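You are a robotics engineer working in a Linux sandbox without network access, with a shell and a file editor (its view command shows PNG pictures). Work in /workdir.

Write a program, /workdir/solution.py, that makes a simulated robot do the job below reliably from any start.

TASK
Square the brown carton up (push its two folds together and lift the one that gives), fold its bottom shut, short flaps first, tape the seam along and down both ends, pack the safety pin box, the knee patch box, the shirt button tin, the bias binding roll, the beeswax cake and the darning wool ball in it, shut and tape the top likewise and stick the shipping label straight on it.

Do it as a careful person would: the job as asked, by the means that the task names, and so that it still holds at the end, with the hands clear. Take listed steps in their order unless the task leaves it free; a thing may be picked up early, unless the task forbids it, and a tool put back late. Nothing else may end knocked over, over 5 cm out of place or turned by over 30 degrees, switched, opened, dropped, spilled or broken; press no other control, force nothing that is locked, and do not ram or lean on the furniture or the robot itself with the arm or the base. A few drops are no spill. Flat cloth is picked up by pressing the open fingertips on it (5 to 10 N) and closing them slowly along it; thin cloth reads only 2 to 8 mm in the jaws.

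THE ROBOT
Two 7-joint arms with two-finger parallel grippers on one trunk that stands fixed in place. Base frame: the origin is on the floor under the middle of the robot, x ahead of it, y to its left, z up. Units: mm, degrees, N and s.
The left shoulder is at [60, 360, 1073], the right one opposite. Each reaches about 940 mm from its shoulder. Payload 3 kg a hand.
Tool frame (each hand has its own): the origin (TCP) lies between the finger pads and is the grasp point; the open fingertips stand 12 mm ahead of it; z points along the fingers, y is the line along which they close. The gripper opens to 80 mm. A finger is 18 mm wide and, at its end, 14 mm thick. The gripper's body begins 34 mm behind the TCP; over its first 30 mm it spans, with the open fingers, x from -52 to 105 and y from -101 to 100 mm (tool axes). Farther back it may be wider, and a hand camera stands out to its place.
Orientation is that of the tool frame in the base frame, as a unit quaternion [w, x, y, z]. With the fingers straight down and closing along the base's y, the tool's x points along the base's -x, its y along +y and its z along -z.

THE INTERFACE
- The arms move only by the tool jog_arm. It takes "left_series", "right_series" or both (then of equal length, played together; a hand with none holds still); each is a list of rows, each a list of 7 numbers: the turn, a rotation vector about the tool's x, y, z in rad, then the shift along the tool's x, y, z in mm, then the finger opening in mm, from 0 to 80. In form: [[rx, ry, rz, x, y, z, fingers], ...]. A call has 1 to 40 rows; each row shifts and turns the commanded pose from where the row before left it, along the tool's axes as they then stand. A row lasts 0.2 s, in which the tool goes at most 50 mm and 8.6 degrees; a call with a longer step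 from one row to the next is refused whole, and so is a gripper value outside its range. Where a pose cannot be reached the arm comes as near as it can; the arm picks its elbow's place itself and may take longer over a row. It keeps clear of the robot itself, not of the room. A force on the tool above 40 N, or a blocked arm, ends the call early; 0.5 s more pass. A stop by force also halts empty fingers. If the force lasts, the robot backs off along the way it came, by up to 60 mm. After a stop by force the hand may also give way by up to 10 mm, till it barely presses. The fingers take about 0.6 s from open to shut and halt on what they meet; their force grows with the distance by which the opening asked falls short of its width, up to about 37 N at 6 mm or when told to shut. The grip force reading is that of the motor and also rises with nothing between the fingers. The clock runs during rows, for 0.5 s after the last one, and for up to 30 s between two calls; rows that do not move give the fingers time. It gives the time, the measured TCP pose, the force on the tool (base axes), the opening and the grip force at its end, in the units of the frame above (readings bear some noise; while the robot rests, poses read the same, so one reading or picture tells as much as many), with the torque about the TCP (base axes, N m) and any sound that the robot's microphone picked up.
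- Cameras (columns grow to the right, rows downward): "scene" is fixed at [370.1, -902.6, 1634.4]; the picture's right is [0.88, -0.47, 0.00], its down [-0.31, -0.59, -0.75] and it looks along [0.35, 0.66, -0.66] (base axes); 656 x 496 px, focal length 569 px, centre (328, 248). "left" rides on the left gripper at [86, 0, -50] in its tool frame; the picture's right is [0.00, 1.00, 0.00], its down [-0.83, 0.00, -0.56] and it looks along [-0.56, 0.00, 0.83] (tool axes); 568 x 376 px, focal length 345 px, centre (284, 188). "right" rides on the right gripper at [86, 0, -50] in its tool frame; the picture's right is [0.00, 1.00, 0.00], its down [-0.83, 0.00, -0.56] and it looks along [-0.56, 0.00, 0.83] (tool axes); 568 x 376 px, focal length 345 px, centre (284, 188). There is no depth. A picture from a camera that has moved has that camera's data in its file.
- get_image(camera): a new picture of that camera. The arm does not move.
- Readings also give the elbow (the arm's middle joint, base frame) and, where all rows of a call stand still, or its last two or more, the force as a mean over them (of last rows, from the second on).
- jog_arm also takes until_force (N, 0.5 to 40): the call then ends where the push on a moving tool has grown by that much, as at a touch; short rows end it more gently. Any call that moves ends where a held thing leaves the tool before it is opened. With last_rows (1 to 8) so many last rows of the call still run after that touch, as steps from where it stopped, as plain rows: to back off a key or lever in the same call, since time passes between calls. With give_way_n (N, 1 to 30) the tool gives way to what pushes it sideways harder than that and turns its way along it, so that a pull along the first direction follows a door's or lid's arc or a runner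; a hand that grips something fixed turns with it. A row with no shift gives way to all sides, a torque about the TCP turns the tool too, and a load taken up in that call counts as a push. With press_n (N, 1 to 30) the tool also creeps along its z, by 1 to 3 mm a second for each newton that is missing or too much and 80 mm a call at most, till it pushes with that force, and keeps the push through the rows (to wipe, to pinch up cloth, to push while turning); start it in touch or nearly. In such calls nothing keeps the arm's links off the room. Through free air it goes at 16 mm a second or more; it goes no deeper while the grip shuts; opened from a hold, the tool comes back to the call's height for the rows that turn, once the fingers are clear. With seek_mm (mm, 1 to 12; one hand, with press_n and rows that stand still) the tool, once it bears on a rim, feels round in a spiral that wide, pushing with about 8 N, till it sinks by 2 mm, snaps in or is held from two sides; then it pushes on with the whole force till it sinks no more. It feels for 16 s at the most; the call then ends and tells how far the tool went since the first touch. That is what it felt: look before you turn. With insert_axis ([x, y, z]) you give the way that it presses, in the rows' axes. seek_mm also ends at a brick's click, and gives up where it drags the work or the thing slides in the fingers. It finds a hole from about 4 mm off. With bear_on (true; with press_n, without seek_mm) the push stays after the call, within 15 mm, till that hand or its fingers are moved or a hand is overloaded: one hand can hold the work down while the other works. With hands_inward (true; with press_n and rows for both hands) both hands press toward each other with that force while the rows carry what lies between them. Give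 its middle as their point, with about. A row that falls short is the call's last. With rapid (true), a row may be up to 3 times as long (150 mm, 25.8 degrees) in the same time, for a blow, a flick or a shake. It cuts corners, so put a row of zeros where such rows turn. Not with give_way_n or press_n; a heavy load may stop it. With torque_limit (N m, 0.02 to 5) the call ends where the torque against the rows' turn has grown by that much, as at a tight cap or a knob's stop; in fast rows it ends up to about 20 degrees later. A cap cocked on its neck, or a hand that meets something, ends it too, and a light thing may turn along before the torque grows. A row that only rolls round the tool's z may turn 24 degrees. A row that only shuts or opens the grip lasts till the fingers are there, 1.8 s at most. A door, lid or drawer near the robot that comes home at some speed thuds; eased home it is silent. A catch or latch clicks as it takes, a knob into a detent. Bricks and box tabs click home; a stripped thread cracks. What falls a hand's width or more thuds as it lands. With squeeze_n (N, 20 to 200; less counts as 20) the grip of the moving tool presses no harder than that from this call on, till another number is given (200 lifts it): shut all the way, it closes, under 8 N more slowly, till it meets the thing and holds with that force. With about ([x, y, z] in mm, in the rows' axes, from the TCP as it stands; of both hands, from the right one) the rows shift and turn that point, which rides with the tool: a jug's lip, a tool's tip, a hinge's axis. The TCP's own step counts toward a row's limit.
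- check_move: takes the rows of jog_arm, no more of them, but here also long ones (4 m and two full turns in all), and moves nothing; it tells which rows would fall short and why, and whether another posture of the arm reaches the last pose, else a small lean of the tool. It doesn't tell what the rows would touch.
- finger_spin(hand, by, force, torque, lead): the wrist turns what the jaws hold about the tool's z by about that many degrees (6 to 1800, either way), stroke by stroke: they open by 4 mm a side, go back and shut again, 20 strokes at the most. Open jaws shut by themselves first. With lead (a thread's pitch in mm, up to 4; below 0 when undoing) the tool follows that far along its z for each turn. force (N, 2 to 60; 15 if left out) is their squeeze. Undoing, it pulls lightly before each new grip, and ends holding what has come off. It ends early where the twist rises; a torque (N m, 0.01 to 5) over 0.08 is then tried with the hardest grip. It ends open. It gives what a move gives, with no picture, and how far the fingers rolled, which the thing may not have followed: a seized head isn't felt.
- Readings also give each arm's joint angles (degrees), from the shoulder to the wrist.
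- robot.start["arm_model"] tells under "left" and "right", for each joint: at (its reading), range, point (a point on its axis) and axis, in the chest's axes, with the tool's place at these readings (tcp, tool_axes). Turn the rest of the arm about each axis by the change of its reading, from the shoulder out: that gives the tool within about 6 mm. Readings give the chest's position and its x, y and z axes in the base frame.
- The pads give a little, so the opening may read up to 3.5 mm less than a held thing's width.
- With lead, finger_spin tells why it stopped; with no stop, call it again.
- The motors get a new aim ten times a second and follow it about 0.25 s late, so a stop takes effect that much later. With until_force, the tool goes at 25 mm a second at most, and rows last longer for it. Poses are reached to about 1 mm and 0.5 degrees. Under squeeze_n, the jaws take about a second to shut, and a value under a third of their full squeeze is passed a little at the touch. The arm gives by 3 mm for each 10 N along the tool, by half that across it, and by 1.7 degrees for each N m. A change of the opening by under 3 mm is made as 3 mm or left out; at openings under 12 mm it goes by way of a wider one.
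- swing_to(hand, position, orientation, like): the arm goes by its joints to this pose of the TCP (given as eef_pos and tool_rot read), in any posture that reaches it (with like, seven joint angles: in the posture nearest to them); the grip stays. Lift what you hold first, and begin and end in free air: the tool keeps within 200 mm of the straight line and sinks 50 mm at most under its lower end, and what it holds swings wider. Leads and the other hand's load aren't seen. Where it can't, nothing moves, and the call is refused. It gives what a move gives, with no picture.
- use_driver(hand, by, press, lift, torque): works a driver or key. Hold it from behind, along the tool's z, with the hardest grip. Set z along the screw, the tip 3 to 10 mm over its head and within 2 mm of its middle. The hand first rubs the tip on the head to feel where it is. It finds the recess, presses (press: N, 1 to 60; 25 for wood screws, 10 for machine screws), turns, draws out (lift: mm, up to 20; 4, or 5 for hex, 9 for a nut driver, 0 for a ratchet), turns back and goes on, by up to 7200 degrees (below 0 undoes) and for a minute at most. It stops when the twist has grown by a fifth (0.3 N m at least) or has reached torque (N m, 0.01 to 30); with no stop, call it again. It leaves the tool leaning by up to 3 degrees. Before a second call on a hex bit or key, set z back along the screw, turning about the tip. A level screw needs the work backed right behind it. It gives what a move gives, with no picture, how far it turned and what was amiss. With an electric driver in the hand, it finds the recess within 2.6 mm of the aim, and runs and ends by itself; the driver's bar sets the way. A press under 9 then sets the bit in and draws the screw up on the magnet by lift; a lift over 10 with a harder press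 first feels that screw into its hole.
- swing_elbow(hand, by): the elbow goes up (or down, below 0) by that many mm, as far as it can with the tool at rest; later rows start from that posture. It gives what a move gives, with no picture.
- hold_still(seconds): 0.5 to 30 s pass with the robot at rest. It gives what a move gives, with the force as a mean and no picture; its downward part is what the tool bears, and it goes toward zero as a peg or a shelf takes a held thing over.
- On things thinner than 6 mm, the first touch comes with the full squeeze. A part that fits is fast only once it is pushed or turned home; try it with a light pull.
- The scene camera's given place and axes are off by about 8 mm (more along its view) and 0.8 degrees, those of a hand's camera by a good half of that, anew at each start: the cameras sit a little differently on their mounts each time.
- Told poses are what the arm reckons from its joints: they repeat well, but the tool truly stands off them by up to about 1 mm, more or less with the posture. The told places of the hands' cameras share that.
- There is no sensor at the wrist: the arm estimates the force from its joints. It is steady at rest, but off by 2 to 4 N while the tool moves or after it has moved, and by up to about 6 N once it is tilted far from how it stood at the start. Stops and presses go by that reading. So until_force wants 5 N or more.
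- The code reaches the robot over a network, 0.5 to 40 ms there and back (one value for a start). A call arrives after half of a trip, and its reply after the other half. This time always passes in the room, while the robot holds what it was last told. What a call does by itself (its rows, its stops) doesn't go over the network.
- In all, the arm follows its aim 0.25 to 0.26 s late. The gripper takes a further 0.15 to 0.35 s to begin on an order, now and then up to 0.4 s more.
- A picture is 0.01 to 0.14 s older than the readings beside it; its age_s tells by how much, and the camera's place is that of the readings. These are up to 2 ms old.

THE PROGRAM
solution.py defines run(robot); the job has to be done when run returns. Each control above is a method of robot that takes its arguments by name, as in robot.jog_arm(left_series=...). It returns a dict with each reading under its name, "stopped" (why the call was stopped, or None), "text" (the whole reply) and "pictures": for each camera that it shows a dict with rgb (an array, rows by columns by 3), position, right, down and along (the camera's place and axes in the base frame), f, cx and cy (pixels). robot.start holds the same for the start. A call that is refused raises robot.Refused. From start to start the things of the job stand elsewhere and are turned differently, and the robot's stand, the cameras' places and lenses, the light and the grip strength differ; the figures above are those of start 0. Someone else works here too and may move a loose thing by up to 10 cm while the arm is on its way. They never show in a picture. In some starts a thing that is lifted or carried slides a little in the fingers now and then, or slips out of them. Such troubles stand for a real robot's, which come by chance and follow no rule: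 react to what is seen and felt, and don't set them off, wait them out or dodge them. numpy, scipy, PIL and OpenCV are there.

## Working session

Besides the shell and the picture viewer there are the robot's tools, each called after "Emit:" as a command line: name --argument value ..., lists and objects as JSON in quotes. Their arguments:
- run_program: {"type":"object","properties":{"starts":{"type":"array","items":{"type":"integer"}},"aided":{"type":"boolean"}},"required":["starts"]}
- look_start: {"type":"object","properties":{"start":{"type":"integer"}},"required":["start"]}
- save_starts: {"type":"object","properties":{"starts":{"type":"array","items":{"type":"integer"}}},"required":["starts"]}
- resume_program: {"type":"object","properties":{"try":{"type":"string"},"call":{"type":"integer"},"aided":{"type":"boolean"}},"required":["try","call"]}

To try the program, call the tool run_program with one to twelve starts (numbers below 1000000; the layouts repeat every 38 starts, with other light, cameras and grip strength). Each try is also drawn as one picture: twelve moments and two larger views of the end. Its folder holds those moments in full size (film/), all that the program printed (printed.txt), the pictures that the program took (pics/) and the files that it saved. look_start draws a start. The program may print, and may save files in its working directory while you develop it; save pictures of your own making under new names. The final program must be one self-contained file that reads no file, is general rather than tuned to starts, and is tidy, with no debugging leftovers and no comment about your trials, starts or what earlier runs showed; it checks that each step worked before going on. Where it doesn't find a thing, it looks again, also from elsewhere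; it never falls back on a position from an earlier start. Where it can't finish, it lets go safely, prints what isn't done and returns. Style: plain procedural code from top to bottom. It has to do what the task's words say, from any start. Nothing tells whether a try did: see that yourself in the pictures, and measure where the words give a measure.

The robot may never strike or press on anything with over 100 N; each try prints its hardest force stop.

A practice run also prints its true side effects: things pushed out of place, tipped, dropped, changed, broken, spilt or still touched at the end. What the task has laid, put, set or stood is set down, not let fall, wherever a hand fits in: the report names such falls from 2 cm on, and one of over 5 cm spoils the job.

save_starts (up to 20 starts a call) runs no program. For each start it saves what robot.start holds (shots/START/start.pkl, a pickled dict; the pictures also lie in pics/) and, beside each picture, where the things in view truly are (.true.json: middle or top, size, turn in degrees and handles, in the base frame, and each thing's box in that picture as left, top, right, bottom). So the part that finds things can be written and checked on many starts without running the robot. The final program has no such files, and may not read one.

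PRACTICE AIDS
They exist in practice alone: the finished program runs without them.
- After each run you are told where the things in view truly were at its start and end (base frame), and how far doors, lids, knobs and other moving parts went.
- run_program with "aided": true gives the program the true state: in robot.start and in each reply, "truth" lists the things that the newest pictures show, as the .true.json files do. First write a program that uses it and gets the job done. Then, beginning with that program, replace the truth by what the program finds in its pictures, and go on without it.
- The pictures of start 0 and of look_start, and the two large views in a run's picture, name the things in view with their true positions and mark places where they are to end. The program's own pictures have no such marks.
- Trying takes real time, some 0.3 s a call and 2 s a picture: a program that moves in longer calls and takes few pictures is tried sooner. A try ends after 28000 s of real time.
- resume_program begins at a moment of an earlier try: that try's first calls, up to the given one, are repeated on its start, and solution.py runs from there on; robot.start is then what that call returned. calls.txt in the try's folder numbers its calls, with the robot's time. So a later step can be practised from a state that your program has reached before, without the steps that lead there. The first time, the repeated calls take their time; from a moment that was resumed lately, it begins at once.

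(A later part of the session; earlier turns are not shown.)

```bash
cd /workdir; for f in e9 e17 e18; do echo "#### $f"; cat dev/$f.py; done; ls runs | head -80; ls runs/014* runs/041*
```

```text
#### e9
def run(robot):
    begin(robot)
    c = vec(655, 56, TABLE); u = rot(Z, -54) @ X; w = np.cross(Z, u)
    tip = vec(-9, 0, 12); g = 40
    RL, RR = lean(u, 8), lean(-u, -6)
    L = lambda s, z, R=RL: (*at(c + u * s + Z * z, R, tip), g)
    Rr = lambda s, z, R=RR: (*at(c + u * s + Z * z, R, tip), g)
    move(left=[L(-125, 40)], right=[Rr(275, 40)])
    picture("scene"); picture("left"); picture("right")
    move(left=[L(-120, 2.8)], right=[Rr(270, .5)], mm=20)
    move(left=[L(-107.5, 2.8)], right=[Rr(257.5, .5)], mm=3)
    move(right=[Rr(257.5, 10.5)], mm=3)
    move(left=[L(-101, 2.8)], right=[Rr(250, 10.5)], mm=2); carton()
    def arc(a, d, t=6, dz=0): return (*at(c + u * (111 + 150 * math.cos(math.radians(a)) - d) + Z * (5.5 + 150 * math.sin(math.radians(a)) + dz), lean(-u, -t), vec(-9, 0, 0.5)), g)
    move(left=[L(-108, 2.8)], right=[arc(10, 6), arc(15, 3)], mm=4)
    move(left=[L(-110, 2.8)], right=[arc(20, 1), arc(25, 0), arc(30, 0)], mm=8); carton()
    move(left=[L(-111, 9, lean(u, 28))], right=[arc(35, 0), arc(40, 0), arc(45, 0)], mm=8); carton()
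    move(right=[arc(a, 0) for a in range(50, 91, 5)], mm=8); carton()
    move(right=[arc(a, 0, 6, -2) for a in range(85, 59, -5)], mm=8); carton()
    move(right=[arc(a, 0, 6, -2) for a in range(55, 39, -5)], mm=8); carton()
    move(right=[arc(40, -10, 6, -2), arc(40, -30, 6, -2)], mm=4); carton()
    move(left=[L(-130, 30, lean(u, 28)), L(-200, 250, lean(u, 10))], right=[arc(40, -40, 0, 100)]); carton()
    T = truth(); c = np.array(T["brown carton"]["centre"]); c[2] = TABLE; a = math.radians(T["brown carton left wall"]["now"])
    P = c + u * 75 * math.cos(a) + Z * (5.2 + 150 * math.sin(a)) - w * 109
    def G(t): return tool(w * math.cos(math.radians(t)) - Z * math.sin(math.radians(t)), u)
    move(right=[(P - w * 50 + Z * 120, G(70), 60), (P - w * 45 + Z * 20, G(32), 60)])
    move(right=[(P + Z * 3, G(32), 60)], mm=10); carton()
    picture("scene")
    move(right=[(None, None, 0)], squeeze_n=25); carton()
    end = c + u * 75 * math.cos(a) + Z * 232 + w * 30
    move(right=[(P + Z * 60 + w * 10, G(45)), (P + Z * 130 + w * 50, G(70)), (end + Z * 20, G(95))], mm=15, deg=4); carton()
    picture("scene")
    move(right=[(end - Z * 1, G(95))], mm=5); carton()
    picture("scene")
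    move(right=[(None, None, 30)]); carton()
    move(right=[(end + Z * 100, G(90))]); carton()
    picture("scene"); picture("right")
#### e17
RESUME = ("014_start8", 33)
def run(robot):
    try: go(robot)
    except SystemExit: pass
def go(robot):
    begin(robot)
    C = vec(638, 22, 1043.5); e = Y; l = X
    B = lambda a, b, h: C + e * a + l * b + Z * h
    def W(th, o, h, t=0, g=80):
        a = rot(Z, th) @ -e; out = np.cross(a, Z)
        return (*at(B(-110, -75, h) + a * 75 + out * o, lean(-out, t), vec(0, 0, 12)), g)
    move(right=[W(32, 45, 110), W(32, 45, 55)])
    move(right=[W(th, 12, 55) for th in range(36, 91, 6)], mm=8); carton("square")
    move(right=[W(90, 0, 55), W(90, -12, 52, 20), W(90, -15, 50, 58)], mm=5); carton()
    move(right=[W(90, -17, 30, 58, 60), W(90, -17, 9, 58, 60)], mm=5); carton("near flap")
    move(left=[(None, None, 30), (None, None, 30), (None, None, 30), (B(48, -77, 130),)]); carton()
    RL = lean(-l, 5)
    far = lambda r, phi: (*on_flap(B(110, 42, 0), -e, r, phi, RL, vec(0, 0, 12) + RL.T @ e * 40), 80)
    move(left=[(far(60, -10)[0] + Z * 60, RL, 80), far(60, -10)])
    for a in (0, 30, 60):
        move(left=[far(60 + phi / 10, phi) for phi in range(a, a + 31, 10)], mm=6); carton("far flap")
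    look_truth()
    move(right=[W(90, -10, 20, 58, 60), W(90, 40, 40, 58, 60)], mm=10); carton("right off")
    RR = lean(l, 50)
    side = lambda r, phi: (*on_flap(B(0, -75.25, 4), l, r, phi, RR), 40)
    move(right=[(B(-190, -90, 70), lean(e + l, 45)), (B(-130, -130, 70), RR, 40), side(62, -15)])
    for a in (0, 30, 60):
        move(right=[side(62 - max(0, phi - 30) / 2.5, phi) for phi in range(a, a + 31, 10)], mm=6); carton("right long")
    move(right=[(S["cmd"]["right"][0] - Z * 3,)]); look_truth()
    move(left=[(S["cmd"]["left"][0] + Z * 100,)], mm=15); carton("left out")
    RL = lean(-l, 10)
    side = lambda r, phi: (*on_flap(B(0, 75.25, 4), -l, r, phi, RL), 40)
    move(left=[(B(0, 105, 110), RL, 40), side(62, -15)])
    for a in (0, 30, 60):
        move(left=[side(62 - max(0, phi - 30) / 2.5, phi) for phi in range(a, a + 31, 10)], mm=6); carton("left long")
    look_truth()
    move(left=[(B(0, 60, 80), RL)], right=[(B(0, -60, 80), RR)], mm=8); look_truth("free")
    move(right=[(B(-300, -100, 150), DOWN, 80)])
    RL = tool(-Z, e)
    move(left=[(B(75, 0, 110), RL, 80), (B(75, 0, 55), RL, 80)])
    move(left=[(B(75, 0, 35), RL, 70), (B(75, 0, 19.5), RL, 40)], mm=3); look_truth("held")
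    picture("left")
#### e18
RESUME = ("021_start8", 44)
def go(robot):
    begin(robot)
    C = vec(635, 20, 1043.5); e = rot(Z, 2) @ Y; l = rot(Z, 2) @ X
    B = lambda a, b, h: C + e * a + l * b + Z * h
    def edge(end, side, phi, back=0, g=30):
        hinge = B(0, side * 75.25, 4); T = rot(np.cross(Z, -side * l), phi)
        R = lean(-end * e, 75)
        p = e * end * (95 + back) + Z * 52 + l * side * 1.75
        return hinge + T @ p, T @ R, g
    move(right=[edge(-1, -1, 0, 45), edge(-1, -1, 0)], mm=15); carton()
    move(right=[(None, None, 0)]); carton("pinched")
    for a in (0, 30):
        move(right=[edge(-1, -1, phi, g=0) for phi in range(a + 5, a + 36, 5)], mm=8, deg=5); carton("right long")
    look_truth()
    move(left=[(S["cmd"]["left"][0] + Z * 90,)], mm=15); carton("left out")
    move(left=[(B(130, 30, 130), lean(-e, 20), 30), edge(1, 1, 0, 70), edge(1, 1, 0, 45)]); look_truth()
    move(left=[edge(1, 1, 0)], mm=15)
    move(left=[(None, None, 0)]); carton("pinched")
    for a in (0, 30):
        move(left=[edge(1, 1, phi, g=0) for phi in range(a + 5, a + 36, 5)], mm=8, deg=5); carton("left long")
    look_truth()
    move(left=[edge(1, 1, phi, g=0) for phi in (55, 45, 35)], right=[edge(-1, -1, phi, g=0) for phi in (55, 45, 35)], mm=8, deg=5); carton()
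    move(left=[(None, None, 20)] * 3 + [edge(1, 1, 35, 50, 20)], right=[(None, None, 20)] * 3 + [edge(-1, -1, 35, 50, 20)], mm=10); look_truth("free")
    RL = tool(-Z, e)
    move(left=[(B(170, 20, 110), lean(-e, 30), 80), (B(75, 0, 110), RL, 80), (B(75, 0, 65), RL, 80)], right=[(B(-300, -50, 150), lean(e, 20), 80)])
    move(left=[(B(75, 0, 35), RL, 70), (B(75, 0, 19.5), RL, 40)], mm=3); look_truth("held")
    picture("left")
003_start2
004_start7
005_start2
006_start2
007_start8
008_start8
009_start8
010_start8
011_start8
012_start8
013_start8
014_start8
015_start8
016_start8
017_start8
018_start8
019_start8
020_start8
021_start8
022_start8
023_start8
024_start8
025_start8
026_start8
027_start8
028_start8
029_start8
030_start8
031_start8
032_start8
033_start8
034_start8
035_start8
036_start8
037_start8
038_start8
039_start8
040_start8
041_start8
042_start8
043_start8
044_start8
045_start8
046_start8
047_start8
048_start8
049_start8
050_start8
051_start8
052_start8
053_start8
054_start8
055_start8
056_start8
057_start8
058_start8
runs/014_start8:
calls.txt
film
film.png
log.txt
pics
printed.txt
solution.py
states.pkl

runs/041_start8:
calls.txt
film
film.png
log.txt
pics
printed.txt
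solution.py
states.pkl
```

```bash
cd /workdir; for f in e28 e34 e37 e38 e39 e40 e42; do echo "#### $f"; cat dev/$f.py; done
```

```text
#### e28
RESUME = ("036_start8", 128)
C = vec(633, 22, 0); e = rot(Z, 3.5) @ Y; l = rot(Z, 3.5) @ X
def go(robot):
    begin(robot)
    def H(side, roll, d, x, h, g=30, t=0):
        base = rot(e, roll) @ tool(-side * e, -Z)
        base = rot(l, side * t) @ base
        return (*at(C + l * x + Z * h + side * e * (113.5 + d), base, vec(0, 0, 12)), g)
    def both(L, **k):
        move(left=[H(1, *w) for w in L], right=[H(-1, *w) for w in L], **k)
    def see():
        picture("scene"); log("      ", truth(S["lastpic"]).get("brown carton inside"), truth(S["lastpic"]).get("brown carton", {}).get("centre")); carton("", S["lastpic"])
    both([(0, 40, -48, 1100, 30, 40), (60, 40, -48, 1100, 30, 20), (125, 40, -48, 1100, 30, 0), (125, 20, -48, 1016)]); elbows(); see()
    both([(125, -7, -48, 1016)], mm=3)
    both([(125, -7, -48, 1066)], mm=10); see()
    both([(r, -7, -48 + (r - 125) * 1.3, 1066) for r in range(135, 216, 10)], deg=5); elbows(); see()
    both([(215, -7, 69, 1007)], mm=8); see()
    both([(215, 20, 69, 1007)], mm=5)
    both([(215, 40, 69, 1120)]); see()
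#### e34
RESUME = ("041_start8", 148)
e = rot(Z, 4) @ Y; l = rot(Z, 4) @ X
def go(robot):
    begin(robot)
    def see(): picture("scene"); carton("", S["lastpic"])
    up = lambda w, d: (w[0] + Z * d, *w[1:])
    C = vec(640, 23, 0)
    move(right=[(None, None, 30)] * 3 + [(S["cmd"]["right"][0] + Z * 50,)])
    def splay(d, half, z, top):
        def out(side, phi, r=58):
            t = np.interp(phi, (0, 60, 120), (20, 20, 0))
            return (*on_flap(C + side * d * half + Z * z, side * d, r, phi, lean(-side * d, t, -1), extra=-3.5), 40)
        move(right=[up(out(-1, -10), 45)]); move(left=[up(out(1, -10), 100), up(out(1, -10), 45)]); elbows()
        move(left=[out(1, -10)], right=[out(-1, -10)], mm=15)
        way = list(range(0, top + 1, 10)); way += list(range(top - 10, top // 2 - 11, -10))
        move(left=[out(1, phi) for phi in way], right=[out(-1, phi) for phi in way], mm=8, deg=4)
        move(left=[(out(1, way[-1])[0] * (1, 1, 0) + Z * 1090,)], right=[(out(-1, way[-1])[0] * (1, 1, 0) + Z * 1090,), (vec(400, -480, 1200), DOWN)]); see()
    splay(e, 110, 971.5, 100)
    n = rot(Z, 60) @ X
    def hold(th, dz=0, t=15, g=0):
        d = rot(Z, th) @ X; s = np.cross(Z, d)
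        return C + d * 77 + Z * (1033 + dz), lean(-s, t, -1), g
    move(left=[hold(4, 50, g=40), hold(4, g=40)]); elbows()
    move(left=[(None, None, 0)])
    move(left=[hold(4, 8, g=0)] + [hold(th, 8) for th in range(12, 61, 8)] + [hold(60, -1)], mm=10, deg=4); elbows()
    move(left=[(None, None, 30)] * 3 + [hold(60, 60, g=30), (vec(700, 250, 1150),)])
    splay(n, 75.25, 975.5, 150)
    items = {"safety pin box": (681, 374, -27, 44, 22), "knee patch box": (760, 327, -35, 48, 26), "shirt button tin": (839, 280, -10, 50, 24),
             "bias binding roll": (728, 453, 8, 50, 28), "beeswax cake": (807, 406, -27, 42, 22), "darning wool ball": (886, 359, 0, 52, 32)}
    top = {1: 883.5, -1: 883.5}
    for name, side in (("knee patch box", 1), ("shirt button tin", -1), ("safety pin box", 1), ("beeswax cake", -1), ("bias binding roll", 1), ("darning wool ball", -1)):
        x, y, yaw, w, H = items[name]; R = lean(rot(Z, yaw) @ X, 23, 1); h = min(H - 3, 22)
        P = vec(x, y, 885 + h)
        move(left=[(P + Z * 190, R, w + 20), (P, R)], tag=name)
        move(left=[(None, None, 0)], squeeze_n=20)
        R2 = lean(side * n, 23, 1); Q = C + side * n * 35 + Z * (top[side] + h)
        move(left=[(P + Z * 190, R), (vec(Q[0], Q[1], 1080), R2), (Q + Z * 20,)])
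        move(left=[(Q - Z * 1,)], mm=5, until_force=6)
        move(left=[(None, None, w + 10)] * 3 + [(vec(Q[0], Q[1], 1080),)], mm=20)
        top[side] += H
    picture("left"); log("   ", [(k, v["centre"], v.get("tilt")) for k, v in truth(S["lastpic"]).items() if k in items or k == "brown carton"])
    see()
#### e37
RESUME = ("047_start8", 200)
def go(robot):
    begin(robot)
    def see(): picture("scene"); carton("", S["lastpic"])
    up = lambda w, d: (w[0] + Z * d, *w[1:])
    C = vec(641, 23, 0)
    def under(hinge, inward, phi, t, r=60, g=40):
        R = lean(inward, t, -1)
        if phi >= -t: return (*on_flap(hinge, inward, r, phi, R), g)
        tip = hinge + (inward * sind(phi) + Z * cosd(phi)) * 75 + (Z * sind(phi) - inward * cosd(phi)) * 3.5
        return (*at(tip, R, (-9, 0, r - 63)), g)
    n = rot(Z, 60) @ X
    U = lambda side, phi: under(C + side * n * 75.25 + Z * 975.5, -side * n, phi, 35)
    out = lambda side, w, d: (w[0] + side * n * d, *w[1:])
    move(left=[up(out(1, U(1, -80), 25), 100)], right=[up(out(-1, U(-1, -80), 25), 100)]); elbows()
    move(left=[out(1, U(1, -80), 25)], right=[out(-1, U(-1, -80), 25)], mm=20)
    move(left=[U(1, -80)], right=[U(-1, -80)], mm=8); see()
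    way = list(range(-70, 21, 10))
    move(left=[U(1, p) for p in way], right=[U(-1, p) for p in way], mm=8); see()
    way = list(range(10, -31, -10))
    move(left=[U(1, p) for p in way] + [up(U(1, -30), 60)], right=[U(-1, p) for p in way] + [up(U(-1, -30), 60), (vec(450, -400, 1150), DOWN)], mm=15); see()
    def hold(th, dz=0, t=15, g=0):
        d = rot(Z, th) @ X; s = np.cross(Z, d)
        return C + d * 83 + Z * (1033 + dz), rot(s, 6) @ lean(-s, t, -1), g
    move(left=[hold(60, 60, g=60), hold(60, g=60)]); elbows()
    move(left=[(None, None, 0)], squeeze_n=200)
    move(left=[hold(th, 1) for th in range(56, -1, -8)] + [hold(0, 0)], mm=10, deg=4); elbows()
    e, l = Y, X
    B = lambda a, b, h: C + e * a + l * b + Z * (971.5 + h)
    N = lambda phi: under(B(-110, 0, 0), e, phi, 35, 55, 60)
    W = lambda o, h, t: (*at(B(-110 - o, 0, h), lean(e, t), vec(0, 0, 12)), 60)
    move(right=[up((N(-55)[0] - e * 20, *N(-55)[1:]), 80), (N(-55)[0] - e * 20,), N(-55)]); elbows()
    move(right=[N(p) for p in range(-45, 6, 10)] + [W(-15, 48, 47)], mm=6); carton()
    move(right=[W(-19, 30, 47), W(-22, 9, 47)], mm=5); carton("near flap")
    move(left=[(None, None, 30)] * 3 + [up(S["cmd"]["left"], 70)]); carton()
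    RL = lean(-l, 5)
    def far(phi):
        r = 60 + max(0, phi) / 10
        if phi >= 0: return (*on_flap(B(110, 42, 0), -e, r, phi, RL, vec(0, 0, 12) + RL.T @ e * 40), 80)
        return (*at(B(113.5 - 75 * sind(phi), 42, 75 * cosd(phi)), RL, vec(0, 0, -3) + RL.T @ e * 40), 80)
    start = (far(-55)[0] + e * 8, RL, 80)
    move(left=[(start[0] * (1, 1, 0) + Z * 1090, RL, 80), start]); elbows()
    for a in (-50, -20, 10, 40, 70):
        move(left=[far(phi) for phi in range(a, a + 21, 10)], mm=6); carton("far flap")
    see()
    move(right=[W(-10, 20, 47), W(40, 40, 47)], mm=10); carton("right off")
    def edge(end, side, phi, back=0, g=30):
        hinge = B(0, side * 75.25, 4); T = rot(np.cross(Z, -side * l), phi)
        R = lean(-end * e, 70)
        p = e * end * (97 + back) + Z * 56 + l * side * 1.75
        return hinge + T @ p, T @ R, g
    move(right=[edge(-1, -1, -8, 45, 50), edge(-1, -1, -8, 0, 50)], mm=15); carton(); elbows()
    move(right=[(None, None, 0)]); carton("pinched")
    for a in (-10, 10, 30):
        move(right=[edge(-1, -1, phi, g=0) for phi in range(a + 5, a + (31 if a == 30 else 21), 5)], mm=8, deg=5); carton("right long")
    see(); elbows()
    move(left=[(S["cmd"]["left"][0] + Z * 90,)], mm=15); carton("left out")
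    move(left=[(B(130, 30, 130), lean(-e, 20), 50), edge(1, 1, -8, 70, 50), edge(1, 1, -8, 45, 50)]); see()
    move(left=[edge(1, 1, -8, 0, 50)], mm=15); elbows()
    move(left=[(None, None, 0)]); carton("pinched")
    for a in (-10, 10, 30):
        move(left=[edge(1, 1, phi, g=0) for phi in range(a + 5, a + (31 if a == 30 else 21), 5)], mm=8, deg=5); carton("left long")
    see(); elbows()
    move(left=[edge(1, 1, phi, g=0) for phi in (50, 40, 30)], mm=8, deg=5); carton()
    move(left=[(None, None, 20)] * 3 + [edge(1, 1, 30, 50, 20)], mm=10); carton("free")
    RL = tool(-Z, e)
    move(left=[(B(170, 20, 110), lean(-e, 30), 80), (B(75, 10, 110), RL, 80), (B(75, 10, 70), RL, 80)]); carton()
    move(left=[(B(75, 0, 45), RL, 80), (B(75, 0, 38), RL, 75)], mm=4); see()
    move(right=[(None, None, 14)] * 3 + [edge(-1, -1, 60, 50, 14), (B(-300, -50, 150), lean(e, 20), 80)], mm=15); carton("right off")
    move(left=[(B(75, 0, 30), RL, 65), (B(75, 0, 17), RL, 40)], mm=3); see()
    picture("left")
#### e38
RESUME = ("050_start8", 228)
C = vec(642, 23, 971.5); e, l = Y, X
def go(robot):
    begin(robot)
    def see(): picture("scene"); carton("", S["lastpic"])
    up = lambda w, d: (w[0] + Z * d, *w[1:])
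    B = lambda a, b, h: C + e * a + l * b + Z * h
    def edge(end, side, phi, back=0, g=30):
        hinge = B(0, side * 75.25, 4); T = rot(np.cross(Z, -side * l), phi)
        R = lean(-end * e, 70)
        p = e * end * (97 + back) + Z * 56 + l * side * 1.75
        return hinge + T @ p, T @ R, g
    RL = lean(-e, 20)
    def far(phi, g=80):
        if phi >= 0: return (*on_flap(B(10, 75.25, 4), -l, 60, phi, RL, vec(0, 0, 12) + RL.T @ l * g / 2), g)
        return (*at(B(10, 78.75 - 75 * sind(phi), 4 + 75 * cosd(phi)), RL, vec(0, 0, -3) + RL.T @ l * g / 2), g)
    P = lambda a, h, R=RL, g=44: (*at(B(a, 0, h), R, (0, 0, 12)), g)
    move(left=[(S["cmd"]["left"][0] + Z * 100,)], mm=15); carton("left out")
    move(left=[up(far(-20), 40), far(-20)]); elbows()
    for a in (-10, 20):
        move(left=[far(phi) for phi in range(a, a + 21, 10)], mm=6); carton("far long")
    move(left=[far(50), far(58), P(10, 42)], mm=6); see()
    move(right=[(None, None, 14)] * 3 + [edge(-1, -1, 60, 50, 14), (B(-300, -50, 150), lean(e, 20), 80)], mm=15); carton("right off")
    move(left=[P(10, 18)], mm=5); carton()
    move(left=[P(75, 18)], mm=8); carton()
    move(left=[P(75, 14, tool(-Z, e), 40), P(75, 5, tool(-Z, e), 40)], mm=3, deg=4); see()
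    picture("left")
#### e39
RESUME = ("051_start8", 232)
C = vec(640.5, 24.5, 971.5); e, l = Y, X
def go(robot):
    begin(robot)
    def see(): picture("scene"); carton("", S["lastpic"])
    up = lambda w, d: (w[0] + Z * d, *w[1:])
    B = lambda a, b, h: C + e * a + l * b + Z * h
    def edge(end, side, phi, back=0, g=30):
        hinge = B(0, side * 75.25, 4); T = rot(np.cross(Z, -side * l), phi)
        R = lean(-end * e, 70)
        p = e * end * (97 + back) + Z * 56 + l * side * 1.75
        return hinge + T @ p, T @ R, g
    RL = lean(-e, 20); RV = lean(-e, 3)
    def far(phi, a=10, g=80, R=RL):
        return (*on_flap(B(a, 75.25, 4), -l, 60, phi, R, vec(0, 0, 12) + R.T @ l * g / 2), g)
    P = lambda a, h, R=RV, g=44: (*at(B(a, 0, h), R, (0, 0, 12)), g)
    move(left=[far(50), far(58), far(58, 75, R=RV)], mm=8); carton()
    move(left=[P(75, 39)], mm=6); carton()
    move(right=[(None, None, 14)] * 3 + [edge(-1, -1, 60, 50, 14), (B(-300, -50, 150), lean(e, 20), 80)], mm=15); carton("right off")
    move(left=[P(75, 14, g=40), P(75, 2, g=40)], mm=4); see()
    def G(a, h, beta): return at(B(a, 0, h + 7.5), tool(l, e * cosd(beta) + Z * sind(beta)), vec(-200.5, -31.5, 13))
    c = vec(732, -340, 0); gx = rot(Z, 7) @ X; gy = np.cross(Z, gx)
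    R = tool(-Z, -gx); Q = c - gx * 60 - gy * 18
    move(right=[(Q + Z * 1050, R, 60), (Q + Z * 1000, R, 60)]); picture("right"); elbows()
    move(right=[(Q + Z * 922, R, 60)], mm=15)
    move(right=[(None, None, 0)])
    move(right=[(Q + Z * 1150, R)], mm=25)
    move(right=[G(-260, 60, 110), G(-150, -50, 85)], mm=25, deg=6); shot("ready"); elbows()
    move(right=[G(-126.5, -50, 85)], mm=5); carton()
    move(right=[G(-120, -50, 85)], mm=3); shot("pressed")
    move(right=[G(-120, -30, 85)], mm=5); carton()
    move(right=[G(-120, -3, 85)], mm=5); carton("edge")
    move(right=[G(-113.5 + 3 - 10 * cosd(t), 10 * sind(t), 85) for t in (30, 60, 90)] + [G(-80, 10, 80)], mm=5); shot("top")
    move(left=[(S["cmd"]["left"][0] + Z * 40,)], mm=10); carton("left off")
    move(left=[(vec(600, 450, 1200),), (vec(620, 560, 1150), lean(-Y, 40, 1))]); carton("left away"); elbows()
    move(right=[G(-70, 10, 75), G(0, 9, 60)], mm=10); carton()
    move(right=[G(100, 9, 40)], mm=10); shot("end"); elbows()
#### e40
RESUME = ("052_start8", 236)
C = vec(640, 25, 971.5); e = rot(Z, .7) @ Y; l = rot(Z, .7) @ X
def go(robot):
    begin(robot)
    B = lambda a, b, h: C + e * a + l * b + Z * h
    def G(a, h, beta): return at(B(a, 0, h + 7.5), tool(l, e * cosd(beta) + Z * sind(beta)), vec(-185.5, -31.5, 14.5))
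    c = vec(732, -340, 0); gx = rot(Z, 7) @ X; gy = np.cross(Z, gx)
    R = tool(-Z, -gx); Q = c - gx * 45 - gy * 18 + Z * 923.5
    move(right=[(Q + Z * 130, R, 60), (Q + Z * 80, R, 50)])
    move(right=[(Q, R, 50)], mm=15)
    move(right=[(None, None, 0)], squeeze_n=200); log(S["r"]["right_finger_force"]); picture("right")
    move(right=[(Q + Z * 100, R)], mm=25); shot("lifted"); picture("right")
    R1 = rot(gx, 45) @ R
    move(right=[(Q + Z * 200, R1), G(-480, 180, 0)], deg=8); shot("upright"); picture("right"); elbows()
    move(right=[G(-300, 80, 60)], deg=8)
    move(right=[G(-200, 0, 85), G(-150, -50, 85)], mm=25, deg=6); shot("ready"); elbows(); picture("right")
    move(right=[G(-126.5, -50, 85)], mm=5); carton()
    move(right=[G(-120, -50, 85)], mm=3); shot("pressed")
    move(right=[G(-120, -30, 85)], mm=5); carton()
    move(right=[G(-120, -3, 85)], mm=5); carton("edge")
    move(right=[G(-113.5 + 3 - 10 * cosd(t), 10 * sind(t), 85) for t in (30, 60, 90)] + [G(-80, 10, 80)], mm=5); shot("top")
    move(left=[(S["cmd"]["left"][0] + Z * 40,)], mm=10); carton("left off")
    move(left=[(vec(600, 450, 1200),), (vec(620, 560, 1150), lean(-Y, 40, 1))]); carton("left away"); elbows()
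    move(right=[G(-70, 10, 75), G(0, 9, 60)], mm=10); carton()
    move(right=[G(100, 9, 40)], mm=10); shot("end"); elbows()
#### e42
RESUME = ("055_start8", 262)
C = vec(639, 25, 971.5); e = rot(Z, .9) @ Y; l = rot(Z, .9) @ X
def go(robot):
    begin(robot)
    B = lambda a, b, h: C + e * a + l * b + Z * (h + 7.5)
    def G(a, h, beta): return at(B(a, 0, h), tool(l, e * cosd(beta) + Z * sind(beta)), vec(-185.5, -31.5, 14.5))
    move(right=[G(108, 10, 10)], deg=4); elbows()
    R = tool(-Z, e); R1 = rot(Y, -25) @ R
    move(left=[(vec(600, 560, 1230), R1), (vec(620, 300, 1250), R1), (vec(640, 60, 1220), R1), (B(-10, 0, 120), R), (B(-10, 0, 25), R)]); elbows()
    move(left=[(B(-10, 0, 8), R)], mm=4); carton("anchored")
    move(right=[G(113.5 - 1 + 13 * sind(t), -1 + 12 * cosd(t), 30) for t in (0, 30, 60, 90)], mm=4); carton()
    for a in (124, 122, 120): move(right=[G(a, -3, 30)])
    move(right=[G(a, -52, 30)], mm=4); shot("down"); elbows()
    for beta in (36, 42, 48, 54):
        move(right=[G(a, -52, beta)], deg=2)
        if "snap" in S["r"]["text"]: break
    move(right=[G(140, -52, 40), G(145, 0, 20)], mm=8); carton()
    move(left=[(B(-10, 0, 120), R), (vec(640, 60, 1220), R1), (vec(620, 300, 1250), R1), (vec(600, 560, 1230), R1)])
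    move(right=[G(140, 50, 20), G(0, 70, 45), G(-230, 60, 85)]); elbows()
    c = vec(732, -340, 0); gx = rot(Z, 7) @ X; gy = np.cross(Z, gx)
    Rg = tool(-Z, -gx); Q = c - gx * 45 - gy * 18 + Z * 923.5
    move(right=[(Q + Z * 260, Rg)], deg=6); elbows()
    move(right=[(Q + Z * 20, Rg)], mm=25)
    move(right=[(Q, Rg)], mm=5); shot("down")
    move(right=[(None, None, 50)] * 3 + [(Q + Z * 130, Rg)]); shot("laid")
    L = vec(669, -505, 955)
    move(right=[view_pose(L + vec(-120, 0, 200), L, -X)]); picture("right"); elbows()
    move(right=[view_pose(L + vec(-170, 120, 90), L - X * 30, -Z)]); picture("right"); elbows()
    log(truth(S["lastpic"]).get("label feeder"), truth(S["lastpic"]).get("shipping label"))
```

```bash
cd /workdir; for r in 014 041; do echo "#### $r"; sed -n '/^RESUME = (/,$p' runs/${r}_start8/solution.py; cut -c1-250 runs/${r}_start8/log.txt; done; cat dev/kin.py dev/fit0.py dev/cross.py dev/vis.py dev/layouts.py
```

```text
#### 014
RESUME = ("013_start8", 28)
def run(robot):
    begin(robot)
    S["cmd"]["right"] = pose("right")
    c = vec(596, 25, 0); u = rot(Z, -54) @ X
    move(right=[(vec(600, -250, 1200), DOWN, 0)])
    RL = tool(-Z, -u); P = c - u * 50
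    move(left=[(vec(540, 170, 1190), RL, 40), (P + Z * 1160, RL, 40), (P + Z * 1110, RL, 40)])
    move(left=[(None, None, 0)]); carton("pinched")
    c = vec(560, 20, 0); u = -Y; n = X
    RL = tool(-Z, -u); P = c - u * 50
    move(left=[(None, None, 0), (pose("left")[0] + Z * 3, None), (P + Z * 1113, RL), (P + Z * 1110, RL)], mm=10, deg=4)
    picture("scene"); carton("moved", S["lastpic"])
    def W(th, d, o, z, tilt=0):
        a = rot(Z, th) @ u; out = np.cross(a, Z)
        R = lean(a, -tilt) if False else tool(-Z * math.cos(math.radians(tilt)) - a * math.sin(math.radians(tilt)), -a)
        return (*at(c + u * 110 + n * 2 + a * d + out * o + Z * z, R, vec(0, 0, 12)), 0)
    move(right=[W(32, 115, 45, 1150), W(32, 115, 45, 1085)])
    for th in (45, 60, 75, 90):
        move(right=[W(th - 8, 115, 17, 1085), W(th, 115, 17, 1085)], mm=8); carton(th)
    picture("scene")
    for o, d, z, t in ((5, 110, 1085, 0), (-10, 100, 1083, 5), (-25, 85, 1075, 10), (-40, 75, 1062, 15), (-50, 75, 1047, 15)):
        move(right=[W(90, d, o, z, t)], mm=5); carton(o)
    picture("scene"); picture("left")
    move(right=[W(90, 75, -50, 1070, 15)], mm=5); carton("up")
    move(right=[W(90, 75, -50, 1170, 15)], mm=15); carton("up")
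    picture("scene"); picture("right")
[29]  t=51 |l 558,190,990.7 e=0.8/0.2 F=0.1,1.9,1.2 g=40.0 |r 600,-249,1198.8 e=1.4/0.2 F=-0.3,0.5,-1.9 g=0.0
[30]  t=54 |l 567,65,1112.9 e=3.0/0.3 F=-1.6,1.7,5.4 g=40.0 |r 599,-250,1199.3 e=0.9/0.3 F=-0.6,0.2,-1.3 g=0.0
[31]  t=55 |l 568,66,1110.5 e=1.2/0.4 F=-0.5,2.1,0.7 g=3.2 |r 600,-250,1199.1 e=1.0/0.2 F=-0.6,0.1,-1.3 g=0.0
   carton pinched: [596.0, 27.0, 1002.0] yaw -54.0 tilt 90 BBFk=-1 BWk=148 FBF=0 FTF=1 LBF=0 LTF=-1 LW=32 
[32]  t=58 |l 560,70,1110.8 e=1.0/0.4 F=-0.3,0.4,-0.2 g=3.2 |r 600,-250,1199.2 e=0.9/0.2 F=-0.6,0.4,-1.7 g=0.0
   carton moved: [560.0, 22.0, 1002.0] yaw -90.0 tilt 90 BBFk=-1 FBF=-0 FTF=1 LBF=0 LTF=-1 LW=33 RBF=-0 
[34]  t=60 |l 560,70,1110.5 e=0.8/0.4 F=-0.2,0.0,-1.1 g=3.2 |r 584,-211,1096.7 e=0.7/0.2 F=0.2,-0.7,-0.9 g=0.0
[35]  t=62 |l 560,70,1110.9 e=1.0/0.5 F=0.5,-0.2,-1.2 g=3.2 |r 631,-184,1097.5 e=0.9/0.4 F=-0.6,-0.1,-1.0 g=0.0
   carton 45: [561.0, 22.0, 1002.0] yaw -90.0 tilt 90 BBFk=-1 BWk=135 FBF=-1 LBF=0 LW=45 RBF=4 RW=45 
[36]  t=64 |l 560,71,1111.0 e=1.3/0.5 F=-0.5,1.1,0.5 g=3.2 |r 652,-162,1097.1 e=0.6/0.5 F=-1.0,-1.7,0.9 g=0.0
   carton 60: [561.0, 22.0, 1002.0] yaw -90.0 tilt 90 BBFk=-2 BWk=121 FBF=-0 LBF=0 LW=59 RBF=6 RW=59 
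[37]  t=66 |l 560,71,1110.8 e=1.2/0.5 F=-2.1,1.7,0.1 g=3.2 |r 668,-137,1097.3 e=0.9/0.5 F=-0.8,-3.1,0.2 g=0.0
   carton 75: [561.0, 22.0, 1002.0] yaw -90.0 tilt 90 BBFk=-2 BWk=108 FBF=-0 LBF=0 LW=72 RBF=9 RW=72 
[38]  t=67 |l 560,71,1110.9 e=1.3/0.3 F=-1.7,1.8,-0.7 g=3.2 |r 676,-107,1097.3 e=0.8/0.4 F=-0.5,-2.0,-0.2 g=0.0
   carton 90: [561.0, 22.0, 1002.0] yaw -90.0 tilt 90 BBFk=-2 BWk=93 FBF=-0 LBF=0 LW=87 RBF=9 RW=87 
[40]  t=69 |l 560,71,1110.6 e=1.0/0.3 F=-2.5,2.0,-1.7 g=3.2 |r 671,-94,1097.7 e=1.4/0.5 F=1.8,-2.4,-1.0 g=0.0
   carton 5: [560.0, 23.0, 1002.0] yaw -90.0 tilt 90 BBFk=-2 BWk=86 FBF=0 LBF=0 LW=94 RBF=10 RW=94 
[41]  t=71 |l 560,71,1110.5 e=1.0/0.3 F=-3.0,2.5,-0.3 g=3.2 |r 662,-80,1095.9 e=1.2/0.5 F=0.8,-4.1,0.9 g=0.0
   carton -10: [560.0, 23.0, 1002.0] yaw -90.0 tilt 90 BBFk=-2 BWk=79 FBF=0 LBF=0 LW=101 RBF=13 RW=101 
[42]  t=73 |l 560,71,1111.0 e=1.7/0.8 F=-3.1,5.2,-0.4 g=3.5 |r 650,-66,1089.1 e=2.6/0.5 F=2.9,-5.9,4.3 g=0.0
   carton -25: [562.0, 23.0, 1002.0] yaw -91.0 tilt 90 BBFk=-1 FBF=-3 LBF=0 LW=113 RBF=12 RTF=1 RW=113 
[43]  t=75 |l 560,73,1111.2 e=3.4/1.2 F=-7.1,12.7,-0.1 g=3.8 |r 645,-58,1086.3 e=15.8/2.6 F=8.2,-19.9,19.3 g=0.0
   carton -40: [563.0, 25.0, 1003.0] yaw -91.0 tilt 90 BBFk=-1 FBF=-4 LBF=0 LW=117 RBF=14 RTF=1 RW=117 
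[44]  t=77 |l 562,76,1110.2 e=6.2/1.7 F=-2.1,4.9,-0.1 g=3.5 |r 648,-54,1087.1 e=32.7/3.3 F=3.2,-5.2,3.4 g=0.0 <stops so far: 1, the hardest at 45 N> <stopped in row 4 (right hand): the force on the tool passed its limit at 45 N (the readings are from
   carton -50: [565.0, 28.0, 1002.0] yaw -90.0 tilt 90 BBFk=-1 FBF=-3 LBF=0 LW=120 RBF=10 RTF=1 RW=120 
[47]  t=78 |l 561,78,1111.1 e=8.6/2.2 F=-5.6,12.9,1.2 g=3.5 |r 644,-46,1087.4 e=9.6/1.7 F=5.7,-19.3,13.2 g=0.0 <stops so far: 1, the hardest at 45 N>
   carton up: [565.0, 30.0, 1003.0] yaw -91.0 tilt 91 BBFk=-1 FBF=-4 LBF=0 LW=122 RBF=12 RTF=1 RW=122 
[48]  t=80 |l 564,79,1114.4 e=10.5/4.3 F=-3.1,12.9,7.3 g=3.2 |r 642,-45,1174.1 e=9.1/1.9 F=4.4,-11.7,-11.4 g=0.0 <stops so far: 1, the hardest at 45 N>
   carton up: [568.0, 25.0, 1009.0] yaw -89.0 tilt 90 BBFk=-1 BWk=100 FBF=-3 LBF=0 LW=80 RBF=4 RW=80 
#### 041
RESUME = ("040_start8", 139)
e = rot(Z, 4) @ Y; l = rot(Z, 4) @ X
def go(robot):
    begin(robot)
    def see(): picture("scene"); carton("", S["lastpic"])
    P = vec(606, 19, 1035.5) - l * 17.5
    G = lambda t: tool(l * cosd(t) - Z * sind(t), -e)
    move(left=[(vec(650, 330, 1200), lean(-Y, 20, 1), 80)], right=[(vec(620, -200, 1220), G(70), 40), (P - l * 70 + Z * 100, G(30), 40), (P - l * 60, G(0), 40)]); elbows()
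    move(right=[(P, G(0), 40)], mm=12)
    move(right=[(None, None, 0)]); see()
    C = vec(640, 22, 0); Q = C + l * 77 + Z * 1030.5
    move(right=[(P + Z * 40 + l * 20, G(10)), (P + Z * 70 + l * 70, G(45)), (Q + Z * 30, G(93))], mm=15, deg=4); see()
    move(right=[(Q - Z * 2, G(90))], mm=5); see(); elbows()
    def out(phi, r=58, t=None, extra=-3.5):
        t = max(0, phi - 100) * 0.8 if t is None else t
        return (*on_flap(C + e * 110 + Z * 971.5, e, r, phi, lean(-e, t, -1), extra=extra), 40)
    move(left=[(out(-15)[0] + Z * 80, lean(-e, 0), 40), out(-15)])
    last = 0
    for top in (45, 90, 120, 150):
        move(left=[out(phi) for phi in range(last, top + 1, 15)], mm=6, deg=4); carton(top)
        move(left=[out(phi) for phi in range(top, top // 5 - 1, -15)], mm=6, deg=4); wait(2); see(); last = 15 * (top // 60)
[140]  t=264 |l 650,330,1200.6 e=0.7/0.2 F=0.1,1.4,0.2 g=80.0 |r 524,12,1084.1 e=1.9/0.5 F=0.7,1.0,-1.2 g=40.0
[141]  t=264 |l 650,330,1200.7 e=0.7/0.2 F=0.7,0.9,0.6 g=80.0 |r 529,12,1034.6 e=1.7/0.4 F=1.2,1.3,-2.2 g=40.0
   elbows [170.1, 368.1, 1379.9] [136.0, -265.1, 1376.0] [-7.0, 5.2, 3.6, 94.3, 19.9, 82.1, 83.4] [53.9, 7.3, -4.0, 136.9, -128.3, 65.4, 63.1]
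[142]  t=266 |l 650,330,1200.6 e=0.6/0.2 F=0.1,1.6,0.5 g=80.0 |r 589,16,1034.5 e=2.6/0.4 F=-0.2,0.6,-3.1 g=40.0
[143]  t=268 |l 650,330,1200.6 e=0.6/0.2 F=0.1,1.6,0.5 g=80.0 |r 589,16,1035.2 e=2.3/0.3 F=-0.7,0.6,-0.5 g=3.5
   carton : [689.0, 25.0, 1035.0] yaw -86.0 tilt 180 BTFk=1 FBF=90 FTF=1 LBF=90 LTF=-1 LW=89 RTF=1 RW=89 
[145]  t=274 |l 650,330,1200.4 e=0.6/0.2 F=0.5,1.5,0.2 g=80.0 |r 717,27,1058.0 e=2.5/0.3 F=0.9,-0.8,-3.3 g=3.2
   carton : [714.0, 28.0, 957.0] yaw -86.0 tilt 90 BBFk=90 BTFk=1 BWk=91 FBF=90 FTF=-2 LBF=90 LTF=-1 LW=89 RTF=1 RW=89 
[147]  t=276 |l 650,330,1200.5 e=0.5/0.2 F=0.5,2.3,0.3 g=80.0 |r 718,26,1028.6 e=1.5/0.5 F=-0.2,-0.7,2.3 g=3.2
   carton : [717.0, 29.0, 927.0] yaw -86.0 tilt 90 BBFk=90 BTFk=1 BWk=91 FBF=90 FTF=0 LBF=90 LTF=-1 LW=89 RTF=1 RW=89 
   elbows [170.1, 368.1, 1379.9] [308.9, -226.0, 1235.9] [-7.0, 5.2, 3.6, 94.3, 19.9, 82.1, 83.4] [26.0, 45.5, 7.6, 56.9, -5.2, 78.0, -61.6]
[149]  t=279 |l 640,192,1148.5 e=139.2/67.0 F=-0.1,1.1,0.2 g=40.0 |r 718,26,1028.6 e=1.4/0.3 F=-0.1,-0.8,2.7 g=3.2 <left hand out of reach, approached as far as the arm can: row 15 (row 15: the arm would meet the other arm; short by 7.0 mm and 5.0 de
   carton abort: [717.0, 29.0, 927.0] yaw -86.0 tilt 90 BBFk=90 BTFk=1 BWk=91 FBF=90 FTF=0 LBF=90 LTF=-1 LW=89 RTF=1 RW=89 
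import math, pickle
import numpy as np
from scipy.spatial.transform import Rotation as Rot
_st = pickle.load(open('/workdir/shots/0/start.pkl','rb'))
MODEL = _st['arm_model']; CHEST = np.array([0,0,1073.0])
M = {h: {k: np.array(v, float) for k, v in MODEL[h].items()} for h in MODEL}
for h in M:
    M[h]['axis'] /= np.linalg.norm(M[h]['axis'], axis=1)[:, None]
    a = M[h]['axis']
    M[h]['K'] = np.array([[[0,-v[2],v[1]],[v[2],0,-v[0]],[-v[1],v[0],0]] for v in a])
    M[h]['KK'] = M[h]['K'] @ M[h]['K']
def fk(h, q):
    m = M[h]; d = np.radians(q - m['at'])
    Rs = np.eye(3) + np.sin(d)[:,None,None]*m['K'] + (1-np.cos(d))[:,None,None]*m['KK']
    R = np.eye(3); t = CHEST.copy(); P = np.empty((7,3)); A = np.empty((7,3))
    for i in range(7):
        P[i] = R @ m['point'][i] + t; A[i] = R @ m['axis'][i]
        R = R @ Rs[i]; t = P[i] - R @ m['point'][i]
    return R @ m['tcp'] + t, R @ m['tool_axes'].T, P, A
def rotvec(E):
    v = np.array([E[2,1]-E[1,2], E[0,2]-E[2,0], E[1,0]-E[0,1]])/2
    s = np.linalg.norm(v); c = (np.trace(E)-1)/2
    if s < 1e-6: return v if c > 0 else Rot.from_matrix(E).as_rotvec()
    return v/s*math.atan2(s,c)
def ik(h, p, R, q0, iters=60, margin=3.0, centre=0.0):
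    m = M[h]; lo = m['range'][:,0]+margin; hi = m['range'][:,1]-margin
    q = np.clip(np.array(q0,float), lo, hi); mid = (lo+hi)/2
    for it in range(iters):
        t, T, P, A = fk(h, q)
        e = np.r_[(p-t)/300, rotvec(R @ T.T)]
        n = np.linalg.norm(e)
        if n < 5e-4 and (centre == 0 or it > 15): break
        J = np.vstack([np.cross(A, t-P).T/300, A.T])
        if n > 0.4: e = e*0.4/n
        free = np.ones(7)
        for _ in range(2):
            Jf = J*free
            Ji = Jf.T @ np.linalg.inv(Jf @ Jf.T + 1e-3*np.eye(6))
            dq = Ji @ e
            if centre and it < iters - 8:
                g = -centre*free*((q-mid)/(hi-lo)*2)**5
                dq += g - Ji @ (Jf @ g)
            qn = q + np.degrees(dq)
            bad = ((qn < lo) & (q <= lo+1e-6)) | ((qn > hi) & (q >= hi-1e-6))
            if not bad.any(): break
            free[bad] = 0
        q = np.clip(qn, lo, hi)
    t, T, P, A = fk(h, q)
    return q, np.linalg.norm(p-t), math.degrees(np.linalg.norm(rotvec(R @ T.T)))
HOME = {h: M[h]['at'].copy() for h in M}
def slack(h, q):
    r = M[h]['range']; return float(np.minimum(q-r[:,0], r[:,1]-q).min())
def ik_any(h, p, R, n=12, seed=0):
    rng = np.random.default_rng(seed); out = []
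    r = M[h]['range']
    for i in range(n):
        q0 = HOME[h] if i == 0 else HOME[h] + rng.normal(0, 1, 7)*[50,30,60,30,70,40,90]
        q, e, a = ik(h, p, R, q0, centre=0.3)
        if e < 1 and a < 0.5: out.append(q)
    return out
if __name__ == '__main__':
    import time
    for h in M:
        print(h, fk(h, np.zeros(7))[2].round(0), fk(h, np.zeros(7))[3].round(2), fk(h, np.zeros(7))[0], fk(h, np.zeros(7))[1].round(2))
    t, T, P, A = fk('right', np.array([3.4, 53.0, 1.0, 24.5, 1.1, 126.9, 4.5])); print(t, Rot.from_matrix(T).as_quat(), P[3])
    t0=time.time(); print(ik('right', np.array([700,-100,900.]), np.diag([-1.,1,-1]), HOME['right']), time.time()-t0)
from kin import *
import pickle
src=open('lib0.py').read(); exec(src)
def track(h,q,poses,gain=0.0,W=np.ones(7),rest=None):
    m=M[h]; lo=m['range'][:,0]; hi=m['range'][:,1]
    rest=(lo+hi)/2 if rest is None else rest
    for p,R,g in poses:
      for sub in range(4):
        t,T,P,A=fk(h,q); e=np.r_[(p-t)/300, rotvec(R@T.T)]/(4-sub if sub<3 else 1)
        J=np.vstack([np.cross(A,t-P).T/300,A.T]); Jw=J*W
        Ji=(Jw.T@np.linalg.inv(Jw@J.T+1e-4*np.eye(6)))
        g_=gain*np.radians(rest-q)
        q=np.clip(q+np.degrees(Ji@e+g_-Ji@(J@g_)),lo,hi)
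    return q
st=pickle.load(open('../runs/045_start8/states.pkl','rb'))
def state(n): return pickle.loads(st[n])
cmd,grip,r,_=state(139); S['r']=r
e = rot(Z, 4) @ Y; l = rot(Z, 4) @ X
P = vec(606, 19, 1035.5) - l * 17.5
G = lambda t, yaw=0: rot(Z, yaw) @ tool(l * cosd(t) - Z * sind(t), e)
ways={'right':[(vec(650, -330, 1200), lean(Y, 20, -1), 80)], 'left':[(vec(620, 240, 1220), G(70), 40), (P - l * 70 + Z * 100, G(30), 40), (P - l * 60, G(0), 40)]}
for h in HANDS:
    poses=densify(cmd[h],0,ways[h],40,8,h); q0=np.array(r[h+'_joint angles'])
    print(h,q0,'->',state(141)[2][h+'_joint angles'])
    for gain in (0,0.003,0.01,0.03,0.1):
        print('   ',gain,track(h,q0,poses,gain).round(0), track(h,q0,poses,gain,rest=HOME[h]).round(0))
for n in sorted(st):
    r=state(n)[2]
    if n%4==0 or n>140: print(n,r['left_joint angles'],r['right_joint angles'])
from kin import *
exec(open('lib0.py').read())
def family(h, p, R, n=40):
    out = []
    for q in ik_any(h, p, R, n=n):
        out.append(q)
    return out
def sweep(h, p, R, q0):
    res = []
    for sgn in (1, -1):
        q = q0.copy(); last = None
        for k in range(60):
            t, T, P, A = fk(h, q); J = np.vstack([np.cross(A, t-P).T/300, A.T])
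            nv = np.linalg.svd(J)[2][-1]
            if last is None: nv = nv*sgn
            elif nv @ last < 0: nv = -nv
            last = nv
            q2, e, a = ik(h, p, R, q + nv*6)
            if e > 1 or a > .5 or np.linalg.norm(q2-q) < 2: break
            q = q2; res.append(q)
    return res + [q0]
def segd(a, b, c, d):
    s = np.linspace(0, 1, 15)[:, None]
    return np.linalg.norm((a + (b-a)*s)[:, None] - (c + (d-c)*s)[None], axis=2).min()
def parts(h, q, gun=False):
    t, T, P, A = fk(h, q); L = lambda *v: t + T @ vec(*v)
    out = [(P[1], P[3], 70), (P[3], P[5], 65), (P[5], L(0,0,-207), 58), (L(0,0,-207), L(0,0,-105), 46), (L(0,-80,-65), L(0,80,-65), 32), (L(90,0,-65), L(90,0,-64), 26)]
    if gun: out += [(L(100,0,14), L(-180,-30,14), 25), (L(-80,26,14), L(-80,26,15), 58)]
    return out
def clear(A, B): return min(segd(a, b, c, d) - r - s for a, b, r in A for c, d, s in B)
if __name__ == '__main__':
  for th in (0, 60, 75, 90):
    for C in ((640, 20), (670, -115), (610, -115), (610, 20)):
        for top in (975, 1051):
            e = rot(Z, th) @ Y; l = rot(Z, th) @ X; c = vec(*C, top)
            G = lambda a, h, beta: at(c + e*a + Z*h, tool(l, e*cosd(beta) + Z*sind(beta)), vec(-185.5, -31.5, 14.5))
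            p, R = G(126, -50, 50); qs = ik_any('right', p, R, n=20)
            pl, Rl = c + e*(-10 if th == 0 else -30) + Z*12, tool(-Z, e)
            ql = ik_any('left', pl, Rl, n=3)
            if not qs or not ql: print(th, C, top, 'no ik', len(qs), len(ql)); continue
            qs = [q for q in qs if q[5] > 0] or qs
            RS = sweep('right', p, R, qs[0])[::3]; LS = sweep('left', pl, Rl, ql[0])[::4]
            PR = [parts('right', q, True) for q in RS]; PL = [parts('left', q) for q in LS]
            D = np.array([[clear(a, b) for b in PL] for a in PR]); i, j = np.unravel_index(D.argmax(), D.shape)
            up = int(np.argmax([x[0][1][2] for x in PL]))
            print(th, C, top, f"best {D.max():.0f} Lelbow-up {D[:,up].min():.0f}..{D[:,up].max():.0f}", 'R', RS[i].round(0), PR[i][0][1].round(0), 'L', PL[j][0][1].round(0), 'slack', round(max(slack('right', q) for q in RS)))
import json, numpy as np, cv2
from PIL import Image
def load(path):
    path = path[:-4] if path.endswith('.png') else path
    c = json.load(open(path + '.json')); c = {k: (np.array(v, float) if isinstance(v, list) else v) for k, v in c.items()}
    c['rgb'] = np.array(Image.open(path + '.png').convert('RGB')); return c
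def project(c, P):
    d = np.asarray(P, float) - c['position']; z = d @ c['along']
    return np.stack([c['cx'] + c['f'] * (d @ c['right']) / z, c['cy'] + c['f'] * (d @ c['down']) / z], -1)
def ray(c, u, v): return c['along'] + c['right'] * (u - c['cx']) / c['f'] + c['down'] * (v - c['cy']) / c['f']
def onz(c, u, v, z):
    r = ray(c, u, v); return c['position'] + r * (z - c['position'][2]) / r[2]
def rectify(c, o, e1, e2, n1, n2, res, grid=10):
    a, b = np.meshgrid(np.arange(int(n1/res)) * res, np.arange(int(n2/res)) * res)
    P = np.asarray(o, float) + a[..., None] * np.asarray(e1, float) + b[..., None] * np.asarray(e2, float)
    uv = project(c, P).astype(np.float32) - 0.5
    im = cv2.remap(c['rgb'], uv[..., 0], uv[..., 1], cv2.INTER_CUBIC)
    if grid:
        ov = im.copy()
        for k in np.arange(0, n1, grid): cv2.line(ov, (int(k/res), 0), (int(k/res), im.shape[0]), (255, 255, 0) if k % (5*grid) == 0 else (255, 255, 255), 1)
        for k in np.arange(0, n2, grid): cv2.line(ov, (0, int(k/res)), (im.shape[1], int(k/res)), (255, 255, 0) if k % (5*grid) == 0 else (255, 255, 255), 1)
        im = (0.7*im + 0.3*ov).astype(np.uint8)
    return im
def save(im, path): Image.fromarray(im).save(path)
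def tri(obs):
    A = np.zeros((3,3)); b = np.zeros(3)
    for c,u,v in obs:
        r = ray(c,u,v); r/=np.linalg.norm(r); M = np.eye(3)-np.outer(r,r); A+=M; b+=M@c['position']
    return np.linalg.solve(A,b)
import json, glob, numpy as np, math
def things(s):
    T = {}
    for f in sorted(glob.glob(f'/workdir/shots/{s}/pics/*.true.json')):
        for t in json.load(open(f))['things']: T.setdefault(t['name'], t)
    return T
def rect(c, size, yaw):
    u = np.array([math.cos(math.radians(yaw)), math.sin(math.radians(yaw))]); w = np.array([-u[1], u[0]])
    return np.array([np.array(c[:2]) + u*a*size[0]/2 + w*b*size[1]/2 for a, b in ((-1,-1),(1,-1),(1,1),(-1,1))])
ITEMS = ["safety pin box", "knee patch box", "shirt button tin", "bias binding roll", "beeswax cake", "darning wool ball"]
if __name__ == '__main__':
    import cv2
    W = np.full((5*250, 8*200, 3), 255, np.uint8)
    for s in range(38):
        T = things(s); ox, oy = s % 8 * 200, s // 8 * 250
        px = lambda P: np.array([[ox + 100 - (p[1]+50)/7, oy + 200 - (p[0]-300)/7*1.0] for p in P]).astype(np.int32)
        c = T.get('brown carton')
        if c:
            u = np.array([math.cos(math.radians(c['yaw'])), math.sin(math.radians(c['yaw']))])
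            cv2.polylines(W, [px(rect(np.array(c['centre'][:2]) + 75*u, (370, 242), c['yaw']))], True, (30, 80, 160), 1)
        for n, col in (('teal tape gun', (128,128,0)), ('order tray', (0,120,255)), ('shipping label', (0,0,0))) + tuple((i, (0,0,255)) for i in ITEMS):
            if n in T: cv2.polylines(W, [px(rect(T[n]['centre'], T[n]['size'], T[n]['yaw']))], True, col, 1)
        for y in (360, -360): cv2.circle(W, tuple(px([(60, y)])[0]), 3, (0,0,0), -1)
        cv2.circle(W, tuple(px([(660, 0)])[0]), 2, (255,0,0), -1)
        cv2.putText(W, str(s), (ox+5, oy+100), 0, 0.5, (0,0,0))
        g = T.get('teal tape gun'); lb = T.get('shipping label')
        its = np.array([T[i]['centre'] for i in ITEMS if i in T])
        print(s, c and (c['centre'][:2], c['yaw']), 'gun', g and (g['centre'][:2], g['yaw']), 'label', lb and (lb['centre'][:2], lb['yaw']), 'items', len(its), its[:, :2].min(0), its[:, :2].max(0))
    cv2.imwrite('/tmp/m.png', W[60:])
```

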